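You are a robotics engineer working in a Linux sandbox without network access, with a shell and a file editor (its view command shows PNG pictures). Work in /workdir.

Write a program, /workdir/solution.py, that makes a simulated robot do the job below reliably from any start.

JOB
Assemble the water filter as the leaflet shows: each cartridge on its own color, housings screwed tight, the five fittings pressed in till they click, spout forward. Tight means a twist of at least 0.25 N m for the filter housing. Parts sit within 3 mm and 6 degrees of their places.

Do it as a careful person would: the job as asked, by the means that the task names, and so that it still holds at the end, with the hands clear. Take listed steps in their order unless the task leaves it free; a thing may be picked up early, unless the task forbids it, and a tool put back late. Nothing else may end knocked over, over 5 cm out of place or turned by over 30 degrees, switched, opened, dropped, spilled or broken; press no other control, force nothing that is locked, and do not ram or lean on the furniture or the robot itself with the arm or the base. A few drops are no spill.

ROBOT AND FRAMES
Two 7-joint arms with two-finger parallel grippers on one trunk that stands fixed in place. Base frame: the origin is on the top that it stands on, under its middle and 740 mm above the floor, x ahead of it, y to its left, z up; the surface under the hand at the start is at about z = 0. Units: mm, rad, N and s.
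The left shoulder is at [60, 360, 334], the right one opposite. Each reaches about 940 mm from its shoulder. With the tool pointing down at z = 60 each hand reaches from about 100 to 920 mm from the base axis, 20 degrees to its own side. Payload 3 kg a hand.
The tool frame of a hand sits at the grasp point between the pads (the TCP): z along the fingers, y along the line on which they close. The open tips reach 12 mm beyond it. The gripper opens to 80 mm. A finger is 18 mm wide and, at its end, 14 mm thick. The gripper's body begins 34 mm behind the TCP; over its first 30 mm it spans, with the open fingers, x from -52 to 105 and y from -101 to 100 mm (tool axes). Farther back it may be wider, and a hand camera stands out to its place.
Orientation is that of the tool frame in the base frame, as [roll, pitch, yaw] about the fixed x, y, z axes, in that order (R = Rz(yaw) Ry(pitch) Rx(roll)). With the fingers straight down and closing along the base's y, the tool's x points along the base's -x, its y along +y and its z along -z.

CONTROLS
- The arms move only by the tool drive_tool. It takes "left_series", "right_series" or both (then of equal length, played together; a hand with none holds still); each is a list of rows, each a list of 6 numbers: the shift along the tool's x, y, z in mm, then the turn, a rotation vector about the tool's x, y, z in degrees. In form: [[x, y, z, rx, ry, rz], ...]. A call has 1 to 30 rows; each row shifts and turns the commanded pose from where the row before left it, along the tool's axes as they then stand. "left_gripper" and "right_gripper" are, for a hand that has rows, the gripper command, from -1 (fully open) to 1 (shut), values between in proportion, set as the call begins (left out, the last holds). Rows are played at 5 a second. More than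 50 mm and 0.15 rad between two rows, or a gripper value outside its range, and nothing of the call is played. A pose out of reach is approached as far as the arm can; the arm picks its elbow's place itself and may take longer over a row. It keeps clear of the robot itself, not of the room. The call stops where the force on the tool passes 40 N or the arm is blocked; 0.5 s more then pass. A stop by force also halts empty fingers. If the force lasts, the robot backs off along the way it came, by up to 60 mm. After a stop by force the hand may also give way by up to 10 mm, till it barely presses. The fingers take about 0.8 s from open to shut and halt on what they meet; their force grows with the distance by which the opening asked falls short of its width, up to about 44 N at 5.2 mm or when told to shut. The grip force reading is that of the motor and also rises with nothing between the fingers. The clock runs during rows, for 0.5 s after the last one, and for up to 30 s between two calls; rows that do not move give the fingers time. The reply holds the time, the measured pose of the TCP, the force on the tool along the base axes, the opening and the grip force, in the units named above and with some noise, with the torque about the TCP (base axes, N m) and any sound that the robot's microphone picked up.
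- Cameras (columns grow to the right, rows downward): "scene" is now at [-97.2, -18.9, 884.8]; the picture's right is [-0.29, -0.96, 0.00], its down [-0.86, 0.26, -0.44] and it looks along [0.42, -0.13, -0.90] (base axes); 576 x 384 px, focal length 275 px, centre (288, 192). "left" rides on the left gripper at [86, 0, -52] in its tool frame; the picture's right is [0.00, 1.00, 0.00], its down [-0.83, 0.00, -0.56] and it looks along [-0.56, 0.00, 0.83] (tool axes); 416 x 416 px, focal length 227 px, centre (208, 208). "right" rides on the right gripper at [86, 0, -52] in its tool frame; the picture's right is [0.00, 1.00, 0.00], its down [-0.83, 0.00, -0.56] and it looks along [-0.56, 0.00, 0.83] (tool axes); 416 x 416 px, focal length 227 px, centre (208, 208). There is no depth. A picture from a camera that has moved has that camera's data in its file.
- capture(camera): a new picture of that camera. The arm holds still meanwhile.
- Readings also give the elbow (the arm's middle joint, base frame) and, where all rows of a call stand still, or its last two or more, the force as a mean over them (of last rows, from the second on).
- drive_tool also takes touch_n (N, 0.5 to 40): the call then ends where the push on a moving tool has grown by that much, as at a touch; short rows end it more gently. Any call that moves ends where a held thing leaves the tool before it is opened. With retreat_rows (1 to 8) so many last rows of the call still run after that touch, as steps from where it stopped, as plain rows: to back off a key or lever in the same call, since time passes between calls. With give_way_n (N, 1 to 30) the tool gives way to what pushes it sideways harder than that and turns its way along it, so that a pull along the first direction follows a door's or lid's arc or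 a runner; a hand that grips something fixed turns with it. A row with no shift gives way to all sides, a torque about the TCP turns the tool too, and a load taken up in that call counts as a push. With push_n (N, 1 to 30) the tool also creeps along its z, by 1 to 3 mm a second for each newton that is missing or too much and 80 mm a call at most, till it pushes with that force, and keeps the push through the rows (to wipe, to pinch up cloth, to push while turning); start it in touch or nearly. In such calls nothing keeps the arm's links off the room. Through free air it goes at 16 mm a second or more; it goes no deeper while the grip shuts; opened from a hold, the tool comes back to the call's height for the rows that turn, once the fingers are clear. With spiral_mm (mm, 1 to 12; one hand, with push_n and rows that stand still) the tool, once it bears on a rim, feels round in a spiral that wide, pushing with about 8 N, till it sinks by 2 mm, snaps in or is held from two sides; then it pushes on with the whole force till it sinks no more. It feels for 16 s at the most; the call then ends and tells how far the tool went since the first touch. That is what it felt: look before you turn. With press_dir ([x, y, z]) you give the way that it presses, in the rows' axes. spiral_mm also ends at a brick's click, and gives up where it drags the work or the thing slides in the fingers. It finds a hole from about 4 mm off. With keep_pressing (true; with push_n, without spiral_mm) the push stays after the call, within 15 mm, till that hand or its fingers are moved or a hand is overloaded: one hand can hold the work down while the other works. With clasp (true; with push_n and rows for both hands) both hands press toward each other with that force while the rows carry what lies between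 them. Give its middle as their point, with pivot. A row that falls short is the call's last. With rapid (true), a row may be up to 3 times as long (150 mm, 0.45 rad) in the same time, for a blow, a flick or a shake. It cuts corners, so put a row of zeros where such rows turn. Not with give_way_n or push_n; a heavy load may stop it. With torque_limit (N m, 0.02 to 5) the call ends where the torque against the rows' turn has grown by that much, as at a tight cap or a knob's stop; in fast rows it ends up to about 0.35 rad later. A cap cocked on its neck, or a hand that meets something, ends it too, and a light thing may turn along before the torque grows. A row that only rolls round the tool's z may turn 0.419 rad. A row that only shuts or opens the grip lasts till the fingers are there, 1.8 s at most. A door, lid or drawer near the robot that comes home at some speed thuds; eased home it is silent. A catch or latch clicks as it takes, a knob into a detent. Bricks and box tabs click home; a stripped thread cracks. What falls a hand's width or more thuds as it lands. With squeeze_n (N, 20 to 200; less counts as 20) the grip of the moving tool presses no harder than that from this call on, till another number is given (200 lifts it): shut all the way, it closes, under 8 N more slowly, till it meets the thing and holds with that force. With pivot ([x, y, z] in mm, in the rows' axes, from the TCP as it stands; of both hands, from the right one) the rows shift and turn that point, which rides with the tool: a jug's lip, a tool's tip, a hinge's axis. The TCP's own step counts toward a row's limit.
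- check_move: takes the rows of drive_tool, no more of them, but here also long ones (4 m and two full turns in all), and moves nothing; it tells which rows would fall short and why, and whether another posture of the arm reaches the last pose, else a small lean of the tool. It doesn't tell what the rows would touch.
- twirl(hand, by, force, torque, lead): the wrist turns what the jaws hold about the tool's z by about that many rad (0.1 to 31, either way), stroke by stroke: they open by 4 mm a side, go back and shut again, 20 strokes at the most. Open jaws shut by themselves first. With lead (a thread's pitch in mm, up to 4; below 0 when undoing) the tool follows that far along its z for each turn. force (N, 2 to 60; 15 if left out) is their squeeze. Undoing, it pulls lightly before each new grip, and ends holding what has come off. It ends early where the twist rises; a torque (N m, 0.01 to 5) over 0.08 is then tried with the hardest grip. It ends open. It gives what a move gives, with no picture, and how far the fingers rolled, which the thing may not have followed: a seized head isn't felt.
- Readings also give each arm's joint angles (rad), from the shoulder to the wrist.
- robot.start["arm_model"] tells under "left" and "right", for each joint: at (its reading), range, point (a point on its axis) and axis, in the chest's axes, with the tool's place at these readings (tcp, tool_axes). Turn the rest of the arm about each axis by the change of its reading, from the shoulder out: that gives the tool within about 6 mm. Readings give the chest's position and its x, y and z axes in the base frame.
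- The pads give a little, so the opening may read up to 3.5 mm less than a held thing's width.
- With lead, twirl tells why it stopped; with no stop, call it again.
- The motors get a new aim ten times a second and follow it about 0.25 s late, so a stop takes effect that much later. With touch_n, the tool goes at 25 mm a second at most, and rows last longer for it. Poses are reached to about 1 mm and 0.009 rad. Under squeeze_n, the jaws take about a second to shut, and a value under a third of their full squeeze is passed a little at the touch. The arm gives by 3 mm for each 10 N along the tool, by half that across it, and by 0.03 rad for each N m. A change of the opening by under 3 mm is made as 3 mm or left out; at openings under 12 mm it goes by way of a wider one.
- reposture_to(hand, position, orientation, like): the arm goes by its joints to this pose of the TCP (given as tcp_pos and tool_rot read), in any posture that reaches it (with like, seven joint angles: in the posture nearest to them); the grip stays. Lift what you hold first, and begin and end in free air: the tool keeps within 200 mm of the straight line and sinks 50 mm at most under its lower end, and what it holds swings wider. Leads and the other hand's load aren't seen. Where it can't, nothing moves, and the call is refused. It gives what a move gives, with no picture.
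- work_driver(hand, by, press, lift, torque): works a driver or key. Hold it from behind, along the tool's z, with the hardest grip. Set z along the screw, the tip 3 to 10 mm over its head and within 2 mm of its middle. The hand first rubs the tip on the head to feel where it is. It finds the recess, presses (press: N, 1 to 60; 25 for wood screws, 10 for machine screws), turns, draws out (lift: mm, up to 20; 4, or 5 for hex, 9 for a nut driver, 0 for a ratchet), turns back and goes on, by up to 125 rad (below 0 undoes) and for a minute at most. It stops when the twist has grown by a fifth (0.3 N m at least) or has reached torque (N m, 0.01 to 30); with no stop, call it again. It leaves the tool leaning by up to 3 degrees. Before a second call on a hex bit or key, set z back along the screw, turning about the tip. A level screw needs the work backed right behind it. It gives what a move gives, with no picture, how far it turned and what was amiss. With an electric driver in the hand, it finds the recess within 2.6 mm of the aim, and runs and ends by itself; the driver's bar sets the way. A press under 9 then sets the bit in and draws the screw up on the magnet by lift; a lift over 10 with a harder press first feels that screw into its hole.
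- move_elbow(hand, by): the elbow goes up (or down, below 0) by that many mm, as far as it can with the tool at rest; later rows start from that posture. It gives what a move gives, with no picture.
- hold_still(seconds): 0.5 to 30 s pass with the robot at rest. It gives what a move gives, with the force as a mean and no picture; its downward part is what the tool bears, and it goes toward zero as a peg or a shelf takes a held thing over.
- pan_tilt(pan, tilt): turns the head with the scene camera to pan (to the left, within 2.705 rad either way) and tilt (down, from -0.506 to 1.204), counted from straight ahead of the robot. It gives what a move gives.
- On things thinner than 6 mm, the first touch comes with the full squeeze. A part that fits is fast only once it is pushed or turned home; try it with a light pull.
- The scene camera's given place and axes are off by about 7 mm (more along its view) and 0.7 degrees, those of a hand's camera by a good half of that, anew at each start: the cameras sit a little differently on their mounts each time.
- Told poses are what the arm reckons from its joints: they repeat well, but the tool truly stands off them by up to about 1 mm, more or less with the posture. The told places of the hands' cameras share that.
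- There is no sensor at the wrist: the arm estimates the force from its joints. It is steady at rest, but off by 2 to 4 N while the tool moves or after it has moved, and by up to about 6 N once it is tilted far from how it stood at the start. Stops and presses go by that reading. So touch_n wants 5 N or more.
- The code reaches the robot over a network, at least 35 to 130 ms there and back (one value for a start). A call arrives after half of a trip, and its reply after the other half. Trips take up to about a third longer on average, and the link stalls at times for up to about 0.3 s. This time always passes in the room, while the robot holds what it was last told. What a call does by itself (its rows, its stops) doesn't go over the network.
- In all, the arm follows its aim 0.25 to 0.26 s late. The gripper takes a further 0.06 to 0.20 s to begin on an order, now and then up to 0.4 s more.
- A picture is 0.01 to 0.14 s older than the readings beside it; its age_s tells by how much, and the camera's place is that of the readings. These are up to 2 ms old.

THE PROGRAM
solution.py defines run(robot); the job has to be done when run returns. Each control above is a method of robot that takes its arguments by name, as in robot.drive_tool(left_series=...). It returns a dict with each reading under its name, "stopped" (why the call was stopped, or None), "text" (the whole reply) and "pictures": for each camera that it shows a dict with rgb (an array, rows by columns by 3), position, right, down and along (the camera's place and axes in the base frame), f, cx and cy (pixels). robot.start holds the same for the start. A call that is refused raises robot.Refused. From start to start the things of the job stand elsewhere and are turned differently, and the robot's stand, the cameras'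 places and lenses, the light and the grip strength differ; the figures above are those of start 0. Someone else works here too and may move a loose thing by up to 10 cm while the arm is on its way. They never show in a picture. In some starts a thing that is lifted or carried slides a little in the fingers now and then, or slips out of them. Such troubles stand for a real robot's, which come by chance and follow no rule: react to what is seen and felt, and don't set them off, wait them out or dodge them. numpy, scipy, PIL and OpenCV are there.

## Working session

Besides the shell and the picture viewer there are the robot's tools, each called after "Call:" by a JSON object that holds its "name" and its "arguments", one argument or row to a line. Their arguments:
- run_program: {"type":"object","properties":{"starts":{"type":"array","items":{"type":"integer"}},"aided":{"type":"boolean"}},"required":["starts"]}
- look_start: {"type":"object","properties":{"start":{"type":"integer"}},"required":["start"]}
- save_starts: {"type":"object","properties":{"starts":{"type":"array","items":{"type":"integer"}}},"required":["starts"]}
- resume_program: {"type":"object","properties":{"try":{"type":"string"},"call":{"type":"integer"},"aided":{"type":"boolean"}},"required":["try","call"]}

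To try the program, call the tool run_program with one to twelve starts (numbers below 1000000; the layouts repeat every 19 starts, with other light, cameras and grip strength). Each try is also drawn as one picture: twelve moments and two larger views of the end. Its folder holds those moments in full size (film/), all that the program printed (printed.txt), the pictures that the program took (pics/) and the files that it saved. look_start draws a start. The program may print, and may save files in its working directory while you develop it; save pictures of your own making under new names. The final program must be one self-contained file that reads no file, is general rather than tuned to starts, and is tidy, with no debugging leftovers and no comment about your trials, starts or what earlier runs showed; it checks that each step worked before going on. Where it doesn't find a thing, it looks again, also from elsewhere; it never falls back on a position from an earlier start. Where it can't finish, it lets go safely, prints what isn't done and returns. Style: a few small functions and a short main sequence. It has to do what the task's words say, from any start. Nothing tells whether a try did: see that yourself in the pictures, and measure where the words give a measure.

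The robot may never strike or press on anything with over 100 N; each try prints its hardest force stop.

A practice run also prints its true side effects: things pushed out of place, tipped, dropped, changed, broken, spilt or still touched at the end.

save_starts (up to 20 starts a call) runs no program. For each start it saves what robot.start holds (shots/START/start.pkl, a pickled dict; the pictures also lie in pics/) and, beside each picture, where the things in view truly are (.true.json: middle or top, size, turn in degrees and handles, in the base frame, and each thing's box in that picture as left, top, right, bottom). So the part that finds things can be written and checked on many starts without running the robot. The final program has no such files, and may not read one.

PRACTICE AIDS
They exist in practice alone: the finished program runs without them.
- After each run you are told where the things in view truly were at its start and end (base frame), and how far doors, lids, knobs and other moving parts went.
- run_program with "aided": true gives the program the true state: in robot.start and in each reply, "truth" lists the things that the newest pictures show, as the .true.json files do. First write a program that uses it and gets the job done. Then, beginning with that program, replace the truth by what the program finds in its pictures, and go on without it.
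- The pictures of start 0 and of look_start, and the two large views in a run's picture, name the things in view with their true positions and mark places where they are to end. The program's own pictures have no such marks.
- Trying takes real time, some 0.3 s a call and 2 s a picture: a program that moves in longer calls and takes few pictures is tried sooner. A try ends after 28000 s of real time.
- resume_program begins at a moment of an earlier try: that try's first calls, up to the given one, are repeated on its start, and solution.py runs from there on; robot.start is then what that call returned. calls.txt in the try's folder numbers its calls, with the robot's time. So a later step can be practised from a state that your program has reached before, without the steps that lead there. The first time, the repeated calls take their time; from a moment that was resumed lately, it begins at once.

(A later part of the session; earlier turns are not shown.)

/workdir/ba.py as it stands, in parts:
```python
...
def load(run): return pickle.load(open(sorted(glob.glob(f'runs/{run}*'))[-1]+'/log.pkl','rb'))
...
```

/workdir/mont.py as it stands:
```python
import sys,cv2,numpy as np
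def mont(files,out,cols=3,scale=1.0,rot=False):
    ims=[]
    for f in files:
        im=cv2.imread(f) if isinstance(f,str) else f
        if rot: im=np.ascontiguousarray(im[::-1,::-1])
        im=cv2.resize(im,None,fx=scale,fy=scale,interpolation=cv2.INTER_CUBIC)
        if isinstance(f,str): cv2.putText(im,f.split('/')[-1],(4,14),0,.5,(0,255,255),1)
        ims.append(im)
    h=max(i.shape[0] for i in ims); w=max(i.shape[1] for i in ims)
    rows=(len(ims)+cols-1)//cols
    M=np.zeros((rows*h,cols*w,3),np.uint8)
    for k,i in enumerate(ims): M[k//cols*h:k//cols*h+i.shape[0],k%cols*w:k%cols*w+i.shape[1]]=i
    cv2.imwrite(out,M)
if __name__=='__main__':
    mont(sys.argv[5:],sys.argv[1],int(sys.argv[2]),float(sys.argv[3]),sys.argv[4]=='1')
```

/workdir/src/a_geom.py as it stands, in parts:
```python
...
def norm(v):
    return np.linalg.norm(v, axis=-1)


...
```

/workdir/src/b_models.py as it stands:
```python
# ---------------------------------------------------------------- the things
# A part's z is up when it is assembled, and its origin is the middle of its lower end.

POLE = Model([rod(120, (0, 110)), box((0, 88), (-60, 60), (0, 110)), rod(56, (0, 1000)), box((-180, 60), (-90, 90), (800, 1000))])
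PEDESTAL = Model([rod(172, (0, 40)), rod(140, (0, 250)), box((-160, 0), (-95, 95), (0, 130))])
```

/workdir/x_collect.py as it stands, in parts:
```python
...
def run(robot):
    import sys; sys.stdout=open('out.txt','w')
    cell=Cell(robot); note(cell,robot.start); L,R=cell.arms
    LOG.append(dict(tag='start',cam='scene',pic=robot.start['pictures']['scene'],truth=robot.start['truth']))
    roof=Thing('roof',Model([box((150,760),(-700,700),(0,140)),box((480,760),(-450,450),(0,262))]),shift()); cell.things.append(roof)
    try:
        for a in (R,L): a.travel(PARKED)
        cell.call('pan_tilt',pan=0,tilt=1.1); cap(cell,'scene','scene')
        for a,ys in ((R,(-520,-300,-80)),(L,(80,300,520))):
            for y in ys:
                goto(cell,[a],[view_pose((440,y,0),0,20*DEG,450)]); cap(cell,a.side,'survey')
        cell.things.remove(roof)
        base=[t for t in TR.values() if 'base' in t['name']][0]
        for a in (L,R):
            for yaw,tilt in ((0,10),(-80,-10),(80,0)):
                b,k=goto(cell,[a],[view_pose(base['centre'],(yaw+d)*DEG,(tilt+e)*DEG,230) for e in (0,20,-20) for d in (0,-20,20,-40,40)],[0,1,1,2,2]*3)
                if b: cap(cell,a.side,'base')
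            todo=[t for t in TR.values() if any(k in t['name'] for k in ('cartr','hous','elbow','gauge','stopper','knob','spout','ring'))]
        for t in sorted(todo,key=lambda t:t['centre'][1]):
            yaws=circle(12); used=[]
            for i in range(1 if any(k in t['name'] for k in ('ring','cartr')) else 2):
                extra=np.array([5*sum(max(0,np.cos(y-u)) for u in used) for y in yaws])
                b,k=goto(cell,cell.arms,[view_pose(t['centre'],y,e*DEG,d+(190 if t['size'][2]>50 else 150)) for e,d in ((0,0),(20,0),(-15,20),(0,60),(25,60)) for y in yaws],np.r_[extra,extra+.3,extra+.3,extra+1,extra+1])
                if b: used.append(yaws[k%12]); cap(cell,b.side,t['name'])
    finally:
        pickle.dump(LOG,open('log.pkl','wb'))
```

View /workdir/v/a.png

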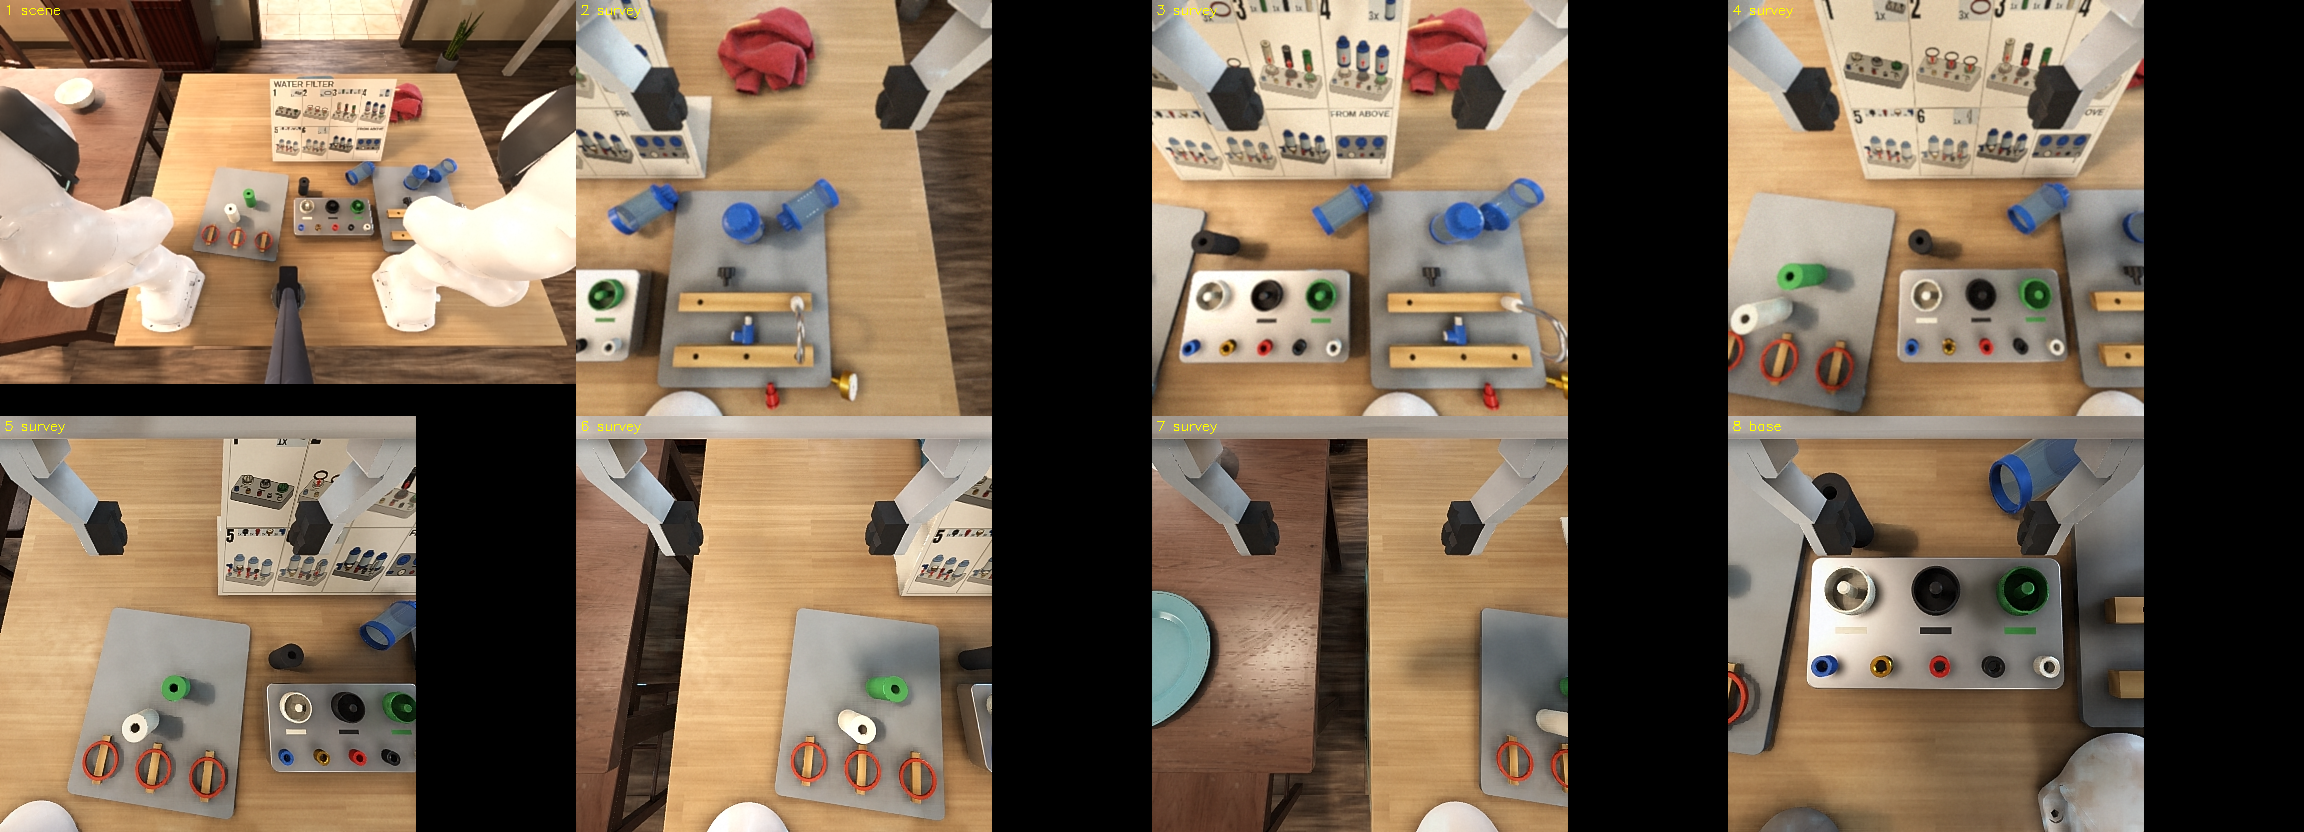

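```bash
cd /workdir && sed -i 's/view_pose((440,y,0),0,20\*DEG,450)/view_pose((415,y,0),0,21*DEG,480)/' x_collect.py && cat src/a_geom.py src/b_models.py src/c_kin.py src/e_robot.py x_collect.py > solution.py
```

```text
(no output)
```

Call:
{"name": "run_program", "arguments": {
  "starts": [3,4,5,6,7,8,9,10,11,12,13,14],
  "aided": true
}}

```text
start 3: the program ran to its end; ended at 140 s after 86 calls; force stops 0; side effects: none; picture: runs/009_start3/film.png
truly, at the start (base frame, mm): sediment cartridge middle [451.0, 472.0, 49.0], turned -171.0 degrees; carbon cartridge middle [488.0, 269.0, 39.0], turned 43.0 degrees; mineral cartridge middle [369.0, 479.0, 49.0], turned 178.0 degrees; filter housing middle [489.0, -49.0, 38.0], turned -80.0 degrees; filter housing middle [534.0, -159.0, 35.0], turned 38.0 degrees; filter housing middle [417.0, -149.0, 39.0], turned 9.0 degrees; inlet elbow middle [181.0, -72.0, 14.0], turned 171.0 degrees; pressure gauge middle [172.0, -17.0, 18.0], turned -58.0 degrees; flush stopper middle [132.0, -227.0, 10.0], turned 120.0 degrees; tap knob middle [467.0, -130.0, 25.0], turned -91.0 degrees; filter spout middle [294.0, -240.0, 74.0], turned -90.0 degrees; water filter leaflet middle [645.0, 150.0, 133.0], turned -90.0 degrees; gray rib board middle [338.0, 486.0, 9.0], turned -94.0 degrees; gray peg board middle [355.0, -155.0, 13.0], turned -90.0 degrees; red t-shirt middle [852.0, -188.0, 22.0], its own corners (two of the hem, then the upper outer ends) [[801.0, -194.0, 5.0], [820.0, -186.0, 2.0], [890.0, -245.0, 1.0], [768.0, -109.0, 1.0]], the middle of its top edge [900.0, -143.0, 2.0], 23% lying open; filter base middle [305.0, 150.0, 32.0], turned -90.0 degrees
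truly, at the end (base frame, mm): seal ring middle [239.0, 582.0, 21.0], turned -94.0 degrees; sediment cartridge middle [451.0, 472.0, 49.0], turned -171.0 degrees; seal ring middle [233.0, 493.0, 21.0], turned -94.0 degrees; carbon cartridge middle [488.0, 269.0, 39.0], turned 43.0 degrees; mineral cartridge middle [369.0, 479.0, 49.0], turned 178.0 degrees; filter housing middle [489.0, -49.0, 38.0], turned -80.0 degrees; filter housing middle [534.0, -159.0, 35.0], turned 38.0 degrees; filter housing middle [417.0, -149.0, 39.0], turned 9.0 degrees; inlet elbow middle [181.0, -72.0, 14.0], turned 171.0 degrees; pressure gauge middle [172.0, -17.0, 18.0], turned -58.0 degrees; flush stopper middle [132.0, -227.0, 10.0], turned 120.0 degrees; tap knob middle [467.0, -130.0, 25.0], turned -91.0 degrees; filter spout middle [294.0, -240.0, 74.0], turned -90.0 degrees; gray rib board middle [338.0, 486.0, 9.0], turned -94.0 degrees

start 4: the program ran to its end; ended at 132 s after 81 calls; force stops 0; side effects: none; picture: runs/009_start4/film.png
truly, at the start (base frame, mm): seal ring middle [248.0, 437.0, 21.0], turned -91.0 degrees; sediment cartridge middle [490.0, 319.0, 49.0], turned 23.0 degrees; seal ring middle [247.0, 347.0, 21.0], turned -91.0 degrees; carbon cartridge middle [427.0, 152.0, 39.0], turned -134.0 degrees; seal ring middle [246.0, 257.0, 21.0], turned -91.0 degrees; mineral cartridge middle [367.0, 546.0, 18.0], turned -2.0 degrees; filter housing middle [444.0, -3.0, 29.0], turned -9.0 degrees; filter housing middle [415.0, -233.0, 39.0], turned 0.0 degrees; filter housing middle [483.0, -389.0, 38.0], turned -54.0 degrees; inlet elbow middle [152.0, -212.0, 9.0], turned -4.0 degrees; pressure gauge middle [158.0, -167.0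, 18.0], turned -127.0 degrees; tap knob middle [371.0, -310.0, 26.0], turned 133.0 degrees; filter spout middle [294.0, -340.0, 74.0], turned -90.0 degrees; water filter leaflet middle [638.0, 44.0, 133.0], turned -90.0 degrees; gray peg board middle [355.0, -255.0, 13.0], turned -90.0 degrees; gray rib board middle [352.0, 346.0, 9.0], turned -91.0 degrees
truly, at the end (base frame, mm): seal ring middle [248.0, 437.0, 21.0], turned -91.0 degrees; sediment cartridge middle [490.0, 319.0, 49.0], turned 23.0 degrees; seal ring middle [247.0, 347.0, 21.0], turned -91.0 degrees; carbon cartridge middle [427.0, 152.0, 39.0], turned -134.0 degrees; seal ring middle [246.0, 257.0, 21.0], turned -91.0 degrees; mineral cartridge middle [367.0, 546.0, 18.0], turned -2.0 degrees; filter housing middle [444.0, -3.0, 29.0], turned -9.0 degrees; filter housing middle [415.0, -233.0, 39.0], turned 0.0 degrees; filter housing middle [483.0, -389.0, 38.0], turned -54.0 degrees; inlet elbow middle [152.0, -212.0, 9.0], turned -4.0 degrees; pressure gauge middle [158.0, -167.0, 18.0], turned -127.0 degrees; tap knob middle [371.0, -310.0, 26.0], turned 133.0 degrees; filter spout middle [294.0, -340.0, 74.0], turned -90.0 degrees; gray rib board middle [352.0, 346.0, 9.0], turned -91.0 degrees

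start 5: the program ran to its end; ended at 135 s after 82 calls; force stops 0; side effects: none; picture: runs/009_start5/film.png
truly, at the start (base frame, mm): sediment cartridge middle [390.0, 460.0, 49.0], turned 41.0 degrees; carbon cartridge middle [380.0, 335.0, 49.0], turned 140.0 degrees; seal ring middle [219.0, 361.0, 21.0], turned -87.0 degrees; mineral cartridge middle [349.0, 581.0, 49.0], turned -20.0 degrees; filter housing middle [435.0, 173.0, 29.0], turned -173.0 degrees; filter housing middle [489.0, -171.0, 39.0], turned -159.0 degrees; filter housing middle [516.0, -273.0, 38.0], turned -67.0 degrees; inlet elbow middle [177.0, -126.0, 11.0], turned -109.0 degrees; pressure gauge middle [277.0, -293.0, 28.0], turned 64.0 degrees; flush stopper middle [218.0, -292.0, 20.0], turned -31.0 degrees; tap knob middle [410.0, -143.0, 26.0], turned -124.0 degrees; filter spout middle [296.0, -242.0, 74.0], turned -87.0 degrees; water filter leaflet middle [611.0, 224.0, 133.0], turned -91.0 degrees; gray rib board middle [320.0, 456.0, 9.0], turned -87.0 degrees; filter base middle [305.0, 150.0, 32.0], turned -90.0 degrees; gray peg board middle [353.0, -154.0, 13.0], turned -87.0 degrees
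truly, at the end (base frame, mm): seal ring middle [210.0, 540.0, 21.0], turned -87.0 degrees; sediment cartridge middle [390.0, 460.0, 49.0], turned 41.0 degrees; seal ring middle [215.0, 450.0, 21.0], turned -87.0 degrees; seal ring middle [219.0, 361.0, 21.0], turned -87.0 degrees; mineral cartridge middle [349.0, 581.0, 49.0], turned -20.0 degrees; filter housing middle [435.0, 173.0, 29.0], turned -173.0 degrees; filter housing middle [489.0, -171.0, 39.0], turned -159.0 degrees; filter housing middle [516.0, -273.0, 38.0], turned -67.0 degrees; inlet elbow middle [177.0, -126.0, 11.0], turned -109.0 degrees; pressure gauge middle [277.0, -293.0, 28.0], turned 64.0 degrees; flush stopper middle [218.0, -292.0, 20.0], turned -31.0 degrees; tap knob middle [410.0, -143.0, 26.0], turned -124.0 degrees; filter spout middle [296.0, -242.0, 74.0], turned -87.0 degrees; gray rib board middle [320.0, 456.0, 9.0], turned -87.0 degrees

start 6: the program ran to its end; ended at 156 s after 91 calls; force stops 0; side effects: none; picture: runs/009_start6/film.png
truly, at the start (base frame, mm): sediment cartridge middle [464.0, 396.0, 49.0], turned 41.0 degrees; seal ring middle [240.0, 446.0, 21.0], turned -91.0 degrees; carbon cartridge middle [492.0, 307.0, 49.0], turned -170.0 degrees; seal ring middle [239.0, 356.0, 21.0], turned -91.0 degrees; mineral cartridge middle [327.0, 635.0, 18.0], turned 180.0 degrees; filter housing middle [441.0, 23.0, 29.0], turned -160.0 degrees; filter housing middle [516.0, -180.0, 39.0], turned -178.0 degrees; filter housing middle [503.0, -55.0, 38.0], turned 69.0 degrees; inlet elbow middle [203.0, -218.0, 19.0], turned 152.0 degrees; pressure gauge middle [221.0, -320.0, 19.0], turned 178.0 degrees; flush stopper middle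 [152.0, -192.0, 10.0], turned 55.0 degrees; tap knob middle [361.0, -170.0, 25.0], turned -90.0 degrees; filter spout middle [294.0, -240.0, 74.0], turned -90.0 degrees; gray rib board middle [345.0, 445.0, 9.0], turned -91.0 degrees; water filter leaflet middle [645.0, 150.0, 133.0], turned -90.0 degrees; filter base middle [305.0, 150.0, 32.0], turned -90.0 degrees
truly, at the end (base frame, mm): seal ring middle [241.0, 536.0, 21.0], turned -91.0 degrees; sediment cartridge middle [464.0, 396.0, 49.0], turned 41.0 degrees; seal ring middle [240.0, 446.0, 21.0], turned -91.0 degrees; carbon cartridge middle [492.0, 307.0, 49.0], turned -170.0 degrees; seal ring middle [239.0, 356.0, 21.0], turned -91.0 degrees; mineral cartridge middle [327.0, 635.0, 18.0], turned 180.0 degrees; filter housing middle [441.0, 23.0, 29.0], turned -160.0 degrees; filter housing middle [516.0, -180.0, 39.0], turned -178.0 degrees; filter housing middle [503.0, -55.0, 38.0], turned 69.0 degrees; inlet elbow middle [203.0, -218.0, 19.0], turned 152.0 degrees; pressure gauge middle [221.0, -320.0, 19.0], turned 178.0 degrees; flush stopper middle [152.0, -192.0, 10.0], turned 55.0 degrees; tap knob middle [361.0, -170.0, 25.0], turned -90.0 degrees; filter spout middle [294.0, -240.0, 74.0], turned -90.0 degrees; gray rib board middle [345.0, 445.0, 9.0], turned -91.0 degrees

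start 7: the program ran to its end; ended at 145 s after 90 calls; force stops 0; side effects: none; picture: runs/009_start7/film.png
truly, at the start (base frame, mm): sediment cartridge middle [419.0, 483.0, 49.0], turned 28.0 degrees; carbon cartridge middle [471.0, 232.0, 39.0], turned -67.0 degrees; seal ring middle [238.0, 378.0, 21.0], turned -91.0 degrees; mineral cartridge middle [332.0, 473.0, 49.0], turned 78.0 degrees; filter housing middle [422.0, 50.0, 29.0], turned 116.0 degrees; filter housing middle [491.0, -216.0, 39.0], turned -36.0 degrees; filter housing middle [371.0, -186.0, 39.0], turned -6.0 degrees; inlet elbow middle [155.0, -216.0, 9.0], turned -56.0 degrees; pressure gauge middle [282.0, -292.0, 28.0], turned -171.0 degrees; flush stopper middle [165.0, -147.0, 16.0], turned 146.0 degrees; tap knob middle [381.0, -95.0, 26.0], turned -152.0 degrees; filter spout middle [294.0, -240.0, 74.0], turned -90.0 degrees; water filter leaflet middle [641.0, 175.0, 133.0], turned -91.0 degrees; gray rib board middle [345.0, 466.0, 9.0], turned -91.0 degrees; red t-shirt middle [852.0, -188.0, 22.0], its own corners (two of the hem, then the upper outer ends) [[801.0, -195.0, 5.0], [820.0, -186.0, 2.0], [890.0, -245.0, 1.0], [768.0, -110.0, 1.0]], the middle of its top edge [900.0, -144.0, 2.0], 23% lying open; gray peg board middle [355.0, -155.0, 13.0], turned -90.0 degrees
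truly, at the end (base frame, mm): seal ring middle [242.0, 558.0, 21.0], turned -91.0 degrees; sediment cartridge middle [419.0, 483.0, 49.0], turned 28.0 degrees; seal ring middle [240.0, 468.0, 21.0], turned -91.0 degrees; carbon cartridge middle [471.0, 232.0, 39.0], turned -67.0 degrees; seal ring middle [238.0, 378.0, 21.0], turned -91.0 degrees; mineral cartridge middle [332.0, 473.0, 49.0], turned 78.0 degrees; filter housing middle [422.0, 50.0, 29.0], turned 116.0 degrees; filter housing middle [491.0, -216.0, 39.0], turned -36.0 degrees; filter housing middle [371.0, -186.0, 39.0], turned -6.0 degrees; inlet elbow middle [155.0, -216.0, 9.0], turned -56.0 degrees; pressure gauge middle [282.0, -292.0, 28.0], turned -171.0 degrees; flush stopper middle [165.0, -147.0, 16.0], turned 146.0 degrees; tap knob middle [381.0, -95.0, 26.0], turned -152.0 degrees; filter spout middle [294.0, -240.0, 74.0], turned -90.0 degrees; gray rib board middle [345.0, 466.0, 9.0], turned -91.0 degrees; filter base middle [305.0, 150.0, 32.0], turned -90.0 degrees

start 8: the program ran to its end; ended at 123 s after 81 calls; force stops 0; side effects: none; picture: runs/009_start8/film.png
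truly, at the start (base frame, mm): seal ring middle [203.0, 536.0, 21.0], turned -84.0 degrees; sediment cartridge middle [404.0, 490.0, 49.0], turned -102.0 degrees; seal ring middle [212.0, 446.0, 21.0], turned -84.0 degrees; carbon cartridge middle [411.0, 150.0, 39.0], turned 96.0 degrees; seal ring middle [222.0, 357.0, 21.0], turned -84.0 degrees; mineral cartridge middle [426.0, 556.0, 49.0], turned -22.0 degrees; filter housing middle [490.0, 109.0, 29.0], turned 119.0 degrees; filter housing middle [425.0, -159.0, 39.0], turned 32.0 degrees; filter housing middle [471.0, -271.0, 39.0], turned -75.0 degrees; inlet elbow middle [135.0, -92.0, 9.0], turned 15.0 degrees; pressure gauge middle [197.0, -166.0, 28.0], turned 165.0 degrees; flush stopper middle [178.0, 18.0, 10.0], turned -155.0 degrees; tap knob middle [352.0, -130.0, 26.0], turned -147.0 degrees; filter spout middle [297.0, -236.0, 74.0], turned -91.0 degrees; water filter leaflet middle [645.0, 150.0, 133.0], turned -90.0 degrees; gray rib board middle [317.0, 458.0, 9.0], turned -84.0 degrees
truly, at the end (base frame, mm): sediment cartridge middle [404.0, 490.0, 49.0], turned -102.0 degrees; carbon cartridge middle [411.0, 150.0, 39.0], turned 96.0 degrees; seal ring middle [222.0, 357.0, 21.0], turned -84.0 degrees; mineral cartridge middle [426.0, 556.0, 49.0], turned -22.0 degrees; filter housing middle [490.0, 109.0, 29.0], turned 119.0 degrees; filter housing middle [425.0, -159.0, 39.0], turned 32.0 degrees; filter housing middle [471.0, -271.0, 39.0], turned -75.0 degrees; inlet elbow middle [135.0, -92.0, 9.0], turned 15.0 degrees; pressure gauge middle [197.0, -166.0, 28.0], turned 165.0 degrees; flush stopper middle [178.0, 18.0, 10.0], turned -155.0 degrees; tap knob middle [352.0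, -130.0, 26.0], turned -147.0 degrees; filter spout middle [297.0, -236.0, 74.0], turned -91.0 degrees; gray rib board middle [317.0, 458.0, 9.0], turned -84.0 degrees; filter base middle [305.0, 150.0, 32.0], turned -90.0 degrees

start 9: the program ran to its end; ended at 134 s after 86 calls; force stops 0; side effects: none; picture: runs/009_start9/film.png
truly, at the start (base frame, mm): sediment cartridge middle [415.0, 504.0, 49.0], turned 43.0 degrees; carbon cartridge middle [474.0, 260.0, 39.0], turned -30.0 degrees; mineral cartridge middle [329.0, 516.0, 49.0], turned -139.0 degrees; filter housing middle [416.0, 99.0, 29.0], turned 91.0 degrees; filter housing middle [397.0, -153.0, 39.0], turned -125.0 degrees; filter housing middle [503.0, -261.0, 38.0], turned 134.0 degrees; inlet elbow middle [179.0, -238.0, 13.0], turned 110.0 degrees; pressure gauge middle [299.0, -312.0, 13.0], turned -6.0 degrees; flush stopper middle [169.0, -118.0, 10.0], turned 115.0 degrees; tap knob middle [356.0, -293.0, 26.0], turned -23.0 degrees; filter spout middle [294.0, -240.0, 74.0], turned -90.0 degrees; water filter leaflet middle [637.0, 121.0, 133.0], turned -91.0 degrees; gray rib board middle [310.0, 465.0, 9.0], turned -90.0 degrees; gray peg board middle [355.0, -155.0, 13.0], turned -90.0 degrees; filter base middle [305.0, 150.0, 32.0], turned -90.0 degrees; red t-shirt middle [852.0, -188.0, 22.0], its own corners (two of the hem, then the upper outer ends) [[801.0, -195.0, 5.0], [820.0, -186.0, 2.0], [890.0, -245.0, 1.0], [768.0, -110.0, 1.0]], the middle of its top edge [900.0, -144.0, 2.0], 23% lying open
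truly, at the end (base frame, mm): seal ring middle [205.0, 555.0, 21.0], turned -90.0 degrees; sediment cartridge middle [415.0, 504.0, 49.0], turned 43.0 degrees; seal ring middle [205.0, 465.0, 21.0], turned -90.0 degrees; carbon cartridge middle [474.0, 260.0, 39.0], turned -30.0 degrees; seal ring middle [205.0, 375.0, 21.0], turned -90.0 degrees; mineral cartridge middle [329.0, 516.0, 49.0], turned -139.0 degrees; filter housing middle [416.0, 99.0, 29.0], turned 91.0 degrees; filter housing middle [397.0, -153.0, 39.0], turned -125.0 degrees; filter housing middle [503.0, -261.0, 38.0], turned 134.0 degrees; inlet elbow middle [179.0, -238.0, 13.0], turned 110.0 degrees; pressure gauge middle [299.0, -312.0, 13.0], turned -6.0 degrees; flush stopper middle [169.0, -118.0, 10.0], turned 115.0 degrees; tap knob middle [356.0, -293.0, 26.0], turned -23.0 degrees; filter spout middle [294.0, -240.0, 74.0], turned -90.0 degrees; gray rib board middle [310.0, 465.0, 9.0], turned -90.0 degrees; filter base middle [305.0, 150.0, 32.0], turned -90.0 degrees

start 10: the program ran to its end; ended at 136 s after 82 calls; force stops 0; side effects: none; picture: runs/009_start10/film.png
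truly, at the start (base frame, mm): sediment cartridge middle [464.0, 478.0, 49.0], turned 161.0 degrees; carbon cartridge middle [476.0, 233.0, 39.0], turned -179.0 degrees; mineral cartridge middle [352.0, 525.0, 49.0], turned 168.0 degrees; filter housing middle [506.0, 49.0, 29.0], turned -86.0 degrees; filter housing middle [430.0, -183.0, 39.0], turned -33.0 degrees; filter housing middle [479.0, -279.0, 38.0], turned 38.0 degrees; inlet elbow middle [161.0, -162.0, 9.0], turned -63.0 degrees; pressure gauge middle [260.0, -304.0, 18.0], turned 66.0 degrees; flush stopper middle [157.0, -234.0, 9.0], turned 177.0 degrees; tap knob middle [325.0, -279.0, 26.0], turned 86.0 degrees; filter spout middle [294.0, -240.0, 74.0], turned -90.0 degrees; gray rib board middle [317.0, 490.0, 9.0], turned -81.0 degrees; gray peg board middle [355.0, -155.0, 13.0], turned -90.0 degrees; water filter leaflet middle [645.0, 150.0, 133.0], turned -90.0 degrees; filter base middle [305.0, 150.0, 32.0], turned -90.0 degrees
truly, at the end (base frame, mm): seal ring middle [199.0, 563.0, 21.0], turned -81.0 degrees; sediment cartridge middle [464.0, 478.0, 49.0], turned 161.0 degrees; seal ring middle [213.0, 474.0, 21.0], turned -81.0 degrees; carbon cartridge middle [476.0, 233.0, 39.0], turned -179.0 degrees; mineral cartridge middle [352.0, 525.0, 49.0], turned 168.0 degrees; filter housing middle [506.0, 49.0, 29.0], turned -86.0 degrees; filter housing middle [430.0, -183.0, 39.0], turned -33.0 degrees; filter housing middle [479.0, -279.0, 38.0], turned 38.0 degrees; inlet elbow middle [161.0, -162.0, 9.0], turned -63.0 degrees; pressure gauge middle [260.0, -304.0, 18.0], turned 66.0 degrees; flush stopper middle [157.0, -234.0, 9.0], turned 177.0 degrees; filter spout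 middle [294.0, -240.0, 74.0], turned -90.0 degrees; gray rib board middle [317.0, 490.0, 9.0], turned -81.0 degrees; filter base middle [305.0, 150.0, 32.0], turned -90.0 degrees

start 11: the program ran to its end; ended at 170 s after 95 calls; force stops 0; side effects: none; picture: runs/009_start11/film.png
truly, at the start (base frame, mm): seal ring middle [255.0, 354.0, 21.0], turned -91.0 degrees; sediment cartridge middle [397.0, 236.0, 49.0], turned 87.0 degrees; seal ring middle [253.0, 264.0, 21.0], turned -91.0 degrees; carbon cartridge middle [432.0, -109.0, 39.0], turned -2.0 degrees; seal ring middle [251.0, 174.0, 21.0], turned -91.0 degrees; mineral cartridge middle [324.0, 390.0, 49.0], turned -147.0 degrees; filter housing middle [377.0, -245.0, 63.0], turned -164.0 degrees; filter housing middle [399.0, -328.0, 39.0], turned 171.0 degrees; filter housing middle [432.0, -417.0, 39.0], turned 120.0 degrees; inlet elbow middle [152.0, -215.0, 9.0], turned -66.0 degrees; pressure gauge middle [225.0, -244.0, 28.0], turned 149.0 degrees; tap knob middle [516.0, -413.0, 26.0], turned 126.0 degrees; filter spout middle [299.0, -422.0, 74.0], turned -90.0 degrees; water filter leaflet middle [645.0, -50.0, 133.0], turned -90.0 degrees; gray peg board middle [360.0, -338.0, 13.0], turned -90.0 degrees; red t-shirt middle [852.0, -388.0, 22.0], its own corners (two of the hem, then the upper outer ends) [[801.0, -395.0, 5.0], [820.0, -386.0, 2.0], [890.0, -445.0, 1.0], [768.0, -310.0, 1.0]], the middle of its top edge [900.0, -344.0, 2.0], 23% lying open
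truly, at the end (base frame, mm): seal ring middle [255.0, 354.0, 21.0], turned -91.0 degrees; sediment cartridge middle [397.0, 236.0, 49.0], turned 87.0 degrees; seal ring middle [253.0, 264.0, 21.0], turned -91.0 degrees; carbon cartridge middle [432.0, -109.0, 39.0], turned -2.0 degrees; seal ring middle [251.0, 174.0, 21.0], turned -91.0 degrees; mineral cartridge middle [324.0, 390.0, 49.0], turned -147.0 degrees; filter housing middle [377.0, -245.0, 63.0], turned -164.0 degrees; filter housing middle [399.0, -328.0, 39.0], turned 171.0 degrees; filter housing middle [432.0, -417.0, 39.0], turned 120.0 degrees; inlet elbow middle [152.0, -215.0, 9.0], turned -66.0 degrees; pressure gauge middle [225.0, -244.0, 28.0], turned 149.0 degrees; tap knob middle [516.0, -413.0, 26.0], turned 126.0 degrees; filter spout middle [299.0, -422.0, 74.0], turned -90.0 degrees; gray rib board middle [358.0, 262.0, 9.0], turned -91.0 degrees

start 12: the program ran to its end; ended at 124 s after 79 calls; force stops 0; side effects: none; picture: runs/009_start12/film.png
truly, at the start (base frame, mm): sediment cartridge middle [362.0, 475.0, 49.0], turned -8.0 degrees; carbon cartridge middle [426.0, 270.0, 18.0], turned 178.0 degrees; mineral cartridge middle [456.0, 438.0, 49.0], turned 141.0 degrees; filter housing middle [397.0, -83.0, 39.0], turned -79.0 degrees; filter housing middle [394.0, -159.0, 38.0], turned -109.0 degrees; filter housing middle [470.0, -244.0, 38.0], turned -154.0 degrees; inlet elbow middle [177.0, -51.0, 14.0], turned 169.0 degrees; pressure gauge middle [205.0, -138.0, 28.0], turned -70.0 degrees; flush stopper middle [185.0, -285.0, 13.0], turned -129.0 degrees; tap knob middle [371.0, -257.0, 26.0], turned 129.0 degrees; filter spout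 middle [297.0, -243.0, 74.0], turned -88.0 degrees; water filter leaflet middle [645.0, 150.0, 133.0], turned -90.0 degrees; gray rib board middle [312.0, 475.0, 9.0], turned -91.0 degrees; filter base middle [305.0, 150.0, 32.0], turned -90.0 degrees; red t-shirt middle [852.0, -188.0, 22.0], its own corners (two of the hem, then the upper outer ends) [[801.0, -194.0, 5.0], [820.0, -186.0, 2.0], [890.0, -245.0, 1.0], [768.0, -109.0, 1.0]], the middle of its top edge [900.0, -143.0, 2.0], 23% lying open; gray peg board middle [355.0, -156.0, 13.0], turned -88.0 degrees
truly, at the end (base frame, mm): seal ring middle [210.0, 567.0, 21.0], turned -91.0 degrees; sediment cartridge middle [362.0, 475.0, 49.0], turned -8.0 degrees; seal ring middle [207.0, 477.0, 21.0], turned -91.0 degrees; carbon cartridge middle [426.0, 270.0, 18.0], turned 178.0 degrees; seal ring middle [205.0, 387.0, 21.0], turned -91.0 degrees; mineral cartridge middle [456.0, 438.0, 49.0], turned 141.0 degrees; filter housing middle [397.0, -83.0, 39.0], turned -79.0 degrees; filter housing middle [394.0, -159.0, 38.0], turned -109.0 degrees; filter housing middle [470.0, -244.0, 38.0], turned -154.0 degrees; inlet elbow middle [177.0, -51.0, 14.0], turned 169.0 degrees; pressure gauge middle [205.0, -138.0, 28.0], turned -70.0 degrees; flush stopper middle [185.0, -285.0, 13.0], turned -129.0 degrees; tap knob middle [371.0, -257.0, 26.0], turned 129.0 degrees; filter spout middle [297.0, -243.0, 74.0], turned -88.0 degrees; gray rib board middle [312.0, 475.0, 9.0], turned -91.0 degrees; filter base middle [305.0, 150.0, 32.0], turned -90.0 degrees

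start 13: the program ran to its end; ended at 127 s after 79 calls; force stops 0; side effects: none; picture: runs/009_start13/film.png
truly, at the start (base frame, mm): seal ring middle [252.0, 433.0, 21.0], turned -87.0 degrees; sediment cartridge middle [439.0, 464.0, 49.0], turned 144.0 degrees; seal ring middle [256.0, 343.0, 21.0], turned -87.0 degrees; carbon cartridge middle [333.0, 259.0, 49.0], turned 142.0 degrees; seal ring middle [260.0, 253.0, 21.0], turned -87.0 degrees; mineral cartridge middle [464.0, 369.0, 49.0], turned -173.0 degrees; filter housing middle [453.0, 0.0, 29.0], turned -44.0 degrees; filter housing middle [479.0, -214.0, 39.0], turned 155.0 degrees; filter housing middle [493.0, -346.0, 39.0], turned 124.0 degrees; inlet elbow middle [205.0, -302.0, 19.0], turned -91.0 degrees; pressure gauge middle [232.0, -402.0, 18.0], turned -153.0 degrees; flush stopper middle [150.0, -247.0, 9.0], turned 157.0 degrees; tap knob middle [366.0, -248.0, 26.0], turned -150.0 degrees; filter spout middle [294.0, -340.0, 74.0], turned -90.0 degrees; water filter leaflet middle [645.0, 50.0, 133.0], turned -90.0 degrees; gray peg board middle [355.0, -255.0, 13.0], turned -90.0 degrees
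truly, at the end (base frame, mm): seal ring middle [252.0, 433.0, 21.0], turned -87.0 degrees; sediment cartridge middle [439.0, 464.0, 49.0], turned 144.0 degrees; seal ring middle [256.0, 343.0, 21.0], turned -87.0 degrees; carbon cartridge middle [333.0, 259.0, 49.0], turned 142.0 degrees; seal ring middle [260.0, 253.0, 21.0], turned -87.0 degrees; mineral cartridge middle [464.0, 369.0, 49.0], turned -173.0 degrees; filter housing middle [453.0, 0.0, 29.0], turned -44.0 degrees; filter housing middle [479.0, -214.0, 39.0], turned 155.0 degrees; filter housing middle [493.0, -346.0, 39.0], turned 124.0 degrees; inlet elbow middle [205.0, -302.0, 19.0], turned -91.0 degrees; flush stopper middle [150.0, -247.0, 9.0], turned 157.0 degrees; tap knob middle [366.0, -248.0, 26.0], turned -150.0 degrees; filter spout middle [294.0, -340.0, 74.0], turned -90.0 degrees; gray rib board middle [361.0, 348.0, 9.0], turned -87.0 degrees; filter base middle [305.0, 50.0, 32.0], turned -90.0 degrees; water filter leaflet middle [645.0, 50.0, 133.0], turned -90.0 degrees

start 14: the program ran to its end; ended at 148 s after 91 calls; force stops 0; side effects: none; picture: runs/009_start14/film.png
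truly, at the start (base frame, mm): seal ring middle [256.0, 456.0, 21.0], turned -95.0 degrees; sediment cartridge middle [488.0, 276.0, 49.0], turned 7.0 degrees; seal ring middle [248.0, 367.0, 21.0], turned -95.0 degrees; carbon cartridge middle [495.0, 127.0, 39.0], turned -38.0 degrees; seal ring middle [240.0, 277.0, 21.0], turned -95.0 degrees; mineral cartridge middle [340.0, 489.0, 49.0], turned 110.0 degrees; filter housing middle [433.0, 0.0, 29.0], turned 173.0 degrees; filter housing middle [435.0, -192.0, 39.0], turned -4.0 degrees; filter housing middle [404.0, -310.0, 39.0], turned 15.0 degrees; inlet elbow middle [186.0, -160.0, 19.0], turned 118.0 degrees; pressure gauge middle [166.0, -241.0, 18.0], turned 117.0 degrees; flush stopper middle [252.0, -430.0, 9.0], turned -10.0 degrees; tap knob middle [580.0, -324.0, 16.0], turned -161.0 degrees; filter spout middle [294.0, -330.0, 74.0], turned -88.0 degrees; water filter leaflet middle [645.0, 50.0, 133.0], turned -90.0 degrees; red t-shirt middle [852.0, -288.0, 22.0], its own corners (two of the hem, then the upper outer ends) [[801.0, -295.0, 5.0], [820.0, -286.0, 2.0], [890.0, -345.0, 1.0], [768.0, -210.0, 1.0]], the middle of its top edge [900.0, -244.0, 2.0], 23% lying open
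truly, at the end (base frame, mm): seal ring middle [256.0, 456.0, 21.0], turned -95.0 degrees; sediment cartridge middle [488.0, 276.0, 49.0], turned 7.0 degrees; seal ring middle [248.0, 367.0, 21.0], turned -95.0 degrees; carbon cartridge middle [495.0, 127.0, 39.0], turned -38.0 degrees; seal ring middle [240.0, 277.0, 21.0], turned -95.0 degrees; mineral cartridge middle [340.0, 489.0, 49.0], turned 110.0 degrees; filter housing middle [433.0, 0.0, 29.0], turned 173.0 degrees; filter housing middle [435.0, -192.0, 39.0], turned -4.0 degrees; filter housing middle [404.0, -310.0, 39.0], turned 15.0 degrees; inlet elbow middle [186.0, -160.0, 19.0], turned 118.0 degrees; pressure gauge middle [166.0, -241.0, 18.0], turned 117.0 degrees; tap knob middle [580.0, -324.0, 16.0], turned -161.0 degrees; filter spout middle [294.0, -330.0, 74.0], turned -88.0 degrees; gray rib board middle [353.0, 357.0, 9.0], turned -95.0 degrees
```

Call:
{"name": "run_program", "arguments": {
  "starts": [15,16,17,18],
  "aided": true
}}

```text
start 15: the program ran to its end; ended at 116 s after 75 calls; force stops 0; side effects: none; picture: runs/010_start15/film.png
truly, at the start (base frame, mm): seal ring middle [217.0, 305.0, 21.0], turned -92.0 degrees; sediment cartridge middle [309.0, 349.0, 49.0], turned -36.0 degrees; seal ring middle [214.0, 215.0, 21.0], turned -92.0 degrees; carbon cartridge middle [503.0, -185.0, 39.0], turned -62.0 degrees; seal ring middle [212.0, 125.0, 21.0], turned -92.0 degrees; mineral cartridge middle [446.0, 155.0, 49.0], turned -82.0 degrees; filter housing middle [492.0, -251.0, 35.0], turned 146.0 degrees; filter housing middle [397.0, -414.0, 39.0], turned 136.0 degrees; filter housing middle [473.0, -512.0, 39.0], turned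 142.0 degrees; inlet elbow middle [287.0, -566.0, 12.0], turned -130.0 degrees; pressure gauge middle [293.0, -371.0, 28.0], turned -120.0 degrees; flush stopper middle [265.0, -434.0, 19.0], turned -125.0 degrees; tap knob middle [309.0, -276.0, 26.0], turned 134.0 degrees; filter spout middle [294.0, -490.0, 74.0], turned -90.0 degrees; water filter leaflet middle [645.0, -100.0, 133.0], turned -90.0 degrees; gray peg board middle [355.0, -405.0, 13.0], turned -90.0 degrees
truly, at the end (base frame, mm): seal ring middle [217.0, 305.0, 21.0], turned -92.0 degrees; sediment cartridge middle [309.0, 349.0, 49.0], turned -36.0 degrees; seal ring middle [214.0, 215.0, 21.0], turned -92.0 degrees; carbon cartridge middle [503.0, -185.0, 39.0], turned -62.0 degrees; seal ring middle [212.0, 125.0, 21.0], turned -92.0 degrees; mineral cartridge middle [446.0, 155.0, 49.0], turned -82.0 degrees; filter housing middle [492.0, -251.0, 35.0], turned 146.0 degrees; filter housing middle [397.0, -414.0, 39.0], turned 136.0 degrees; pressure gauge middle [293.0, -371.0, 28.0], turned -120.0 degrees; flush stopper middle [265.0, -434.0, 19.0], turned -125.0 degrees; tap knob middle [309.0, -276.0, 26.0], turned 134.0 degrees; gray rib board middle [319.0, 213.0, 9.0], turned -92.0 degrees; filter base middle [305.0, -100.0, 32.0], turned -90.0 degrees

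start 16: the program ran to its end; ended at 125 s after 88 calls; force stops 0; side effects: none; picture: runs/010_start16/film.png
truly, at the start (base frame, mm): seal ring middle [237.0, 229.0, 21.0], turned -88.0 degrees; sediment cartridge middle [302.0, 327.0, 18.0], turned 7.0 degrees; seal ring middle [240.0, 139.0, 21.0], turned -88.0 degrees; carbon cartridge middle [421.0, -142.0, 39.0], turned 130.0 degrees; seal ring middle [243.0, 49.0, 21.0], turned -88.0 degrees; mineral cartridge middle [423.0, 273.0, 49.0], turned 99.0 degrees; filter housing middle [451.0, -325.0, 38.0], turned -112.0 degrees; filter housing middle [453.0, -402.0, 38.0], turned 131.0 degrees; filter housing middle [523.0, -536.0, 37.0], turned -108.0 degrees; pressure gauge middle [276.0, -448.0, 28.0], turned -94.0 degrees; tap knob middle [361.0, -446.0, 26.0], turned 27.0 degrees; filter spout middle [294.0, -540.0, 74.0], turned -90.0 degrees; water filter leaflet middle [639.0, -94.0, 133.0], turned -90.0 degrees; gray peg board middle [355.0, -455.0, 13.0], turned -90.0 degrees; filter base middle [305.0, -150.0, 32.0], turned -90.0 degrees; gray rib board middle [345.0, 142.0, 9.0], turned -88.0 degrees
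truly, at the end (base frame, mm): seal ring middle [237.0, 229.0, 21.0], turned -88.0 degrees; sediment cartridge middle [302.0, 327.0, 18.0], turned 7.0 degrees; seal ring middle [240.0, 139.0, 21.0], turned -88.0 degrees; carbon cartridge middle [421.0, -142.0, 39.0], turned 130.0 degrees; seal ring middle [243.0, 49.0, 21.0], turned -88.0 degrees; mineral cartridge middle [423.0, 273.0, 49.0], turned 99.0 degrees; filter housing middle [451.0, -325.0, 38.0], turned -112.0 degrees; filter housing middle [453.0, -402.0, 38.0], turned 131.0 degrees; gray rib board middle [345.0, 142.0, 9.0], turned -88.0 degrees

start 17: the program ran to its end; ended at 127 s after 88 calls; force stops 0; side effects: none; picture: runs/010_start17/film.png
truly, at the start (base frame, mm): seal ring middle [256.0, 236.0, 21.0], turned -91.0 degrees; sediment cartridge middle [457.0, 148.0, 49.0], turned -2.0 degrees; seal ring middle [254.0, 146.0, 21.0], turned -91.0 degrees; carbon cartridge middle [394.0, 49.0, 49.0], turned -111.0 degrees; seal ring middle [252.0, 56.0, 21.0], turned -91.0 degrees; mineral cartridge middle [321.0, 275.0, 49.0], turned 90.0 degrees; filter housing middle [473.0, -136.0, 29.0], turned 68.0 degrees; filter housing middle [418.0, -461.0, 39.0], turned 154.0 degrees; filter housing middle [434.0, -599.0, 37.0], turned -122.0 degrees; flush stopper middle [295.0, -402.0, 19.0], turned -30.0 degrees; tap knob middle [372.0, -660.0, 16.0], turned 110.0 degrees; filter spout middle [294.0, -540.0, 74.0], turned -90.0 degrees; water filter leaflet middle [645.0, -150.0, 133.0], turned -90.0 degrees; gray peg board middle [355.0, -455.0, 13.0], turned -90.0 degrees; filter base middle [305.0, -150.0, 32.0], turned -90.0 degrees
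truly, at the end (base frame, mm): seal ring middle [256.0, 236.0, 21.0], turned -91.0 degrees; sediment cartridge middle [457.0, 148.0, 49.0], turned -2.0 degrees; seal ring middle [254.0, 146.0, 21.0], turned -91.0 degrees; carbon cartridge middle [394.0, 49.0, 49.0], turned -111.0 degrees; seal ring middle [252.0, 56.0, 21.0], turned -91.0 degrees; mineral cartridge middle [321.0, 275.0, 49.0], turned 90.0 degrees; filter housing middle [473.0, -136.0, 29.0], turned 68.0 degrees; gray rib board middle [359.0, 143.0, 9.0], turned -91.0 degrees; filter base middle [305.0, -150.0, 32.0], turned -90.0 degrees

start 18: the program ran to its end; ended at 141 s after 88 calls; force stops 0; side effects: none; picture: runs/010_start18/film.png
truly, at the start (base frame, mm): seal ring middle [251.0, 502.0, 21.0], turned -95.0 degrees; sediment cartridge middle [398.0, 402.0, 49.0], turned 22.0 degrees; seal ring middle [243.0, 412.0, 21.0], turned -95.0 degrees; carbon cartridge middle [418.0, 178.0, 39.0], turned -35.0 degrees; seal ring middle [235.0, 322.0, 21.0], turned -95.0 degrees; mineral cartridge middle [424.0, 488.0, 49.0], turned -101.0 degrees; filter housing middle [445.0, -44.0, 29.0], turned -122.0 degrees; filter housing middle [372.0, -181.0, 39.0], turned 1.0 degrees; filter housing middle [467.0, -242.0, 39.0], turned 36.0 degrees; inlet elbow middle [270.0, -133.0, 19.0], turned -129.0 degrees; pressure gauge middle [147.0, -166.0, 18.0], turned 35.0 degrees; flush stopper middle [288.0, -438.0, 9.0], turned 106.0 degrees; tap knob middle [343.0, -254.0, 26.0], turned -43.0 degrees; filter spout middle [294.0, -340.0, 74.0], turned -90.0 degrees; water filter leaflet middle [645.0, 50.0, 133.0], turned -90.0 degrees; gray peg board middle [355.0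, -255.0, 13.0], turned -90.0 degrees
truly, at the end (base frame, mm): seal ring middle [251.0, 502.0, 21.0], turned -95.0 degrees; sediment cartridge middle [398.0, 402.0, 49.0], turned 22.0 degrees; seal ring middle [243.0, 412.0, 21.0], turned -95.0 degrees; carbon cartridge middle [418.0, 178.0, 39.0], turned -35.0 degrees; seal ring middle [235.0, 322.0, 21.0], turned -95.0 degrees; mineral cartridge middle [424.0, 488.0, 49.0], turned -101.0 degrees; filter housing middle [493.0, 41.0, 29.0], turned -22.0 degrees; filter housing middle [372.0, -181.0, 39.0], turned 1.0 degrees; filter housing middle [467.0, -242.0, 39.0], turned 36.0 degrees; inlet elbow middle [270.0, -133.0, 19.0], turned -129.0 degrees; pressure gauge middle [147.0, -166.0, 18.0], turned 35.0 degrees; tap knob middle [343.0, -254.0, 26.0], turned -43.0 degrees; filter spout middle [294.0, -340.0, 74.0], turned -90.0 degrees; gray rib board middle [347.0, 403.0, 9.0], turned -95.0 degrees
```

```bash
cd /workdir; grep -h SETBACK runs/009*/out.txt runs/010*/out.txt | cut -c1-170 | head -30; grep -c none runs/009*/out.txt runs/010*/out.txt | tr '\n' ' '; df -h . | tail -1
```

```text
SETBACK there is no free way for the arm [ 0.31 -0.12 -0.15  2.64  0.2   0.83 -2.6 ] [-0.71  0.16  1.5   2.83  2.65 -0.34 -2.93]
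SETBACK there is no free way for the arm [ 0.31 -0.12 -0.15  2.64  0.2   0.83 -2.6 ] [-0.73  0.16  1.51  2.83  2.65 -0.34 -1.37]
SETBACK there is no free way for the arm [ 0.31 -0.12 -0.15  2.64  0.2   0.83 -2.6 ] [-0.73  0.18  1.55  2.84  2.58 -0.35 -2.85]
SETBACK there is no free way for the arm [ 0.31 -0.12 -0.15  2.64  0.2   0.83 -2.6 ] [-0.75  0.18  1.56  2.84  2.59 -0.35 -1.29]
SETBACK reposture_to was refused: it found no way there; nothing moved [ 1.31  0.13 -1.46  2.86 -2.66 -0.29 -0.61] [ 0.26 -0.22 -0.83  2.83 -2.67 -0.33 -1.53]
SETBACK there is no free way for the arm [-0.66 -0.25  0.03  2.74 -0.04  1.   -0.09] [-1.71 -0.23  0.84  2.88 -2.74 -0.45 -0.73]
runs/009_start10/out.txt:3 runs/009_start11/out.txt:0 runs/009_start12/out.txt:3 runs/009_start13/out.txt:4 runs/009_start14/out.txt:0 runs/009_start3/out.txt:1 runs/009_start4/out.txt:2 runs/009_start5/out.txt:3 runs/009_start6/out.txt:2 runs/009_start7/out.txt:0 runs/009_start8/out.txt:2 runs/009_start9/out.txt:2 runs/010_start15/out.txt:2 runs/010_start16/out.txt:0 runs/010_start17/out.txt:0 runs/010_start18/out.txt:0 /dev/vda        252G  2.2G   80G   3% /
```

```bash
cd /workdir && cat > ds.py <<'E'
import pickle,glob,numpy as np,cv2
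from mont import mont
def run_dir(n): return [d for d in sorted(glob.glob(f'runs/00[89]_start{n}')+glob.glob(f'runs/010_start{n}'))][-1]
def log(n): return pickle.load(open(run_dir(n)+'/log.pkl','rb'))
def truths(L):
    out=[]
    for e in L:
        for t in e['truth'] or []:
            if 'size' in t and not any(o['name']==t['name'] and np.linalg.norm(np.array(o['centre'])-t['centre'])<8 for o in out): out.append(t)
    return out
def pr(p,X):
    d=(np.asarray(X,float)-p['position'])@np.c_[p['right'],p['down'],p['along']]; return d[...,:2]/d[...,2:]*p['f']+[p['cx']-.5,p['cy']-.5]
def crop(im,uv,r,size,flip=True):
    M=np.array([[size/2/r,0,size/2-uv[0]*size/2/r],[0,size/2/r,size/2-uv[1]*size/2/r]])
    o=cv2.warpAffine(im,M,(size,size),flags=cv2.INTER_CUBIC); return np.ascontiguousarray(o[::-1,::-1] if flip else o)
E
cat > t.py <<'E'
from ds import *
ims=[]
for name,starts in (('pressure gauge',(0,4,6,9,12,17)),('tap knob',(0,3,6,14,17,5))):
  for n in starts:
    for e in log(n):
        if e['tag']==name:
            t=[t for t in e['truth'] if t['name']==name]
            if not t: continue
            im=crop(e['pic']['rgb'][...,::-1].copy(),pr(e['pic'],t[0]['centre']),45,300); cv2.putText(im,f"{n} {t[0]['tilt']} {t[0]['yaw']}",(4,14),0,.5,(0,255,255)); ims.append(im)
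mont(ims,'v/a.png',6)
E
python t.py
```

```text
(no output)
```

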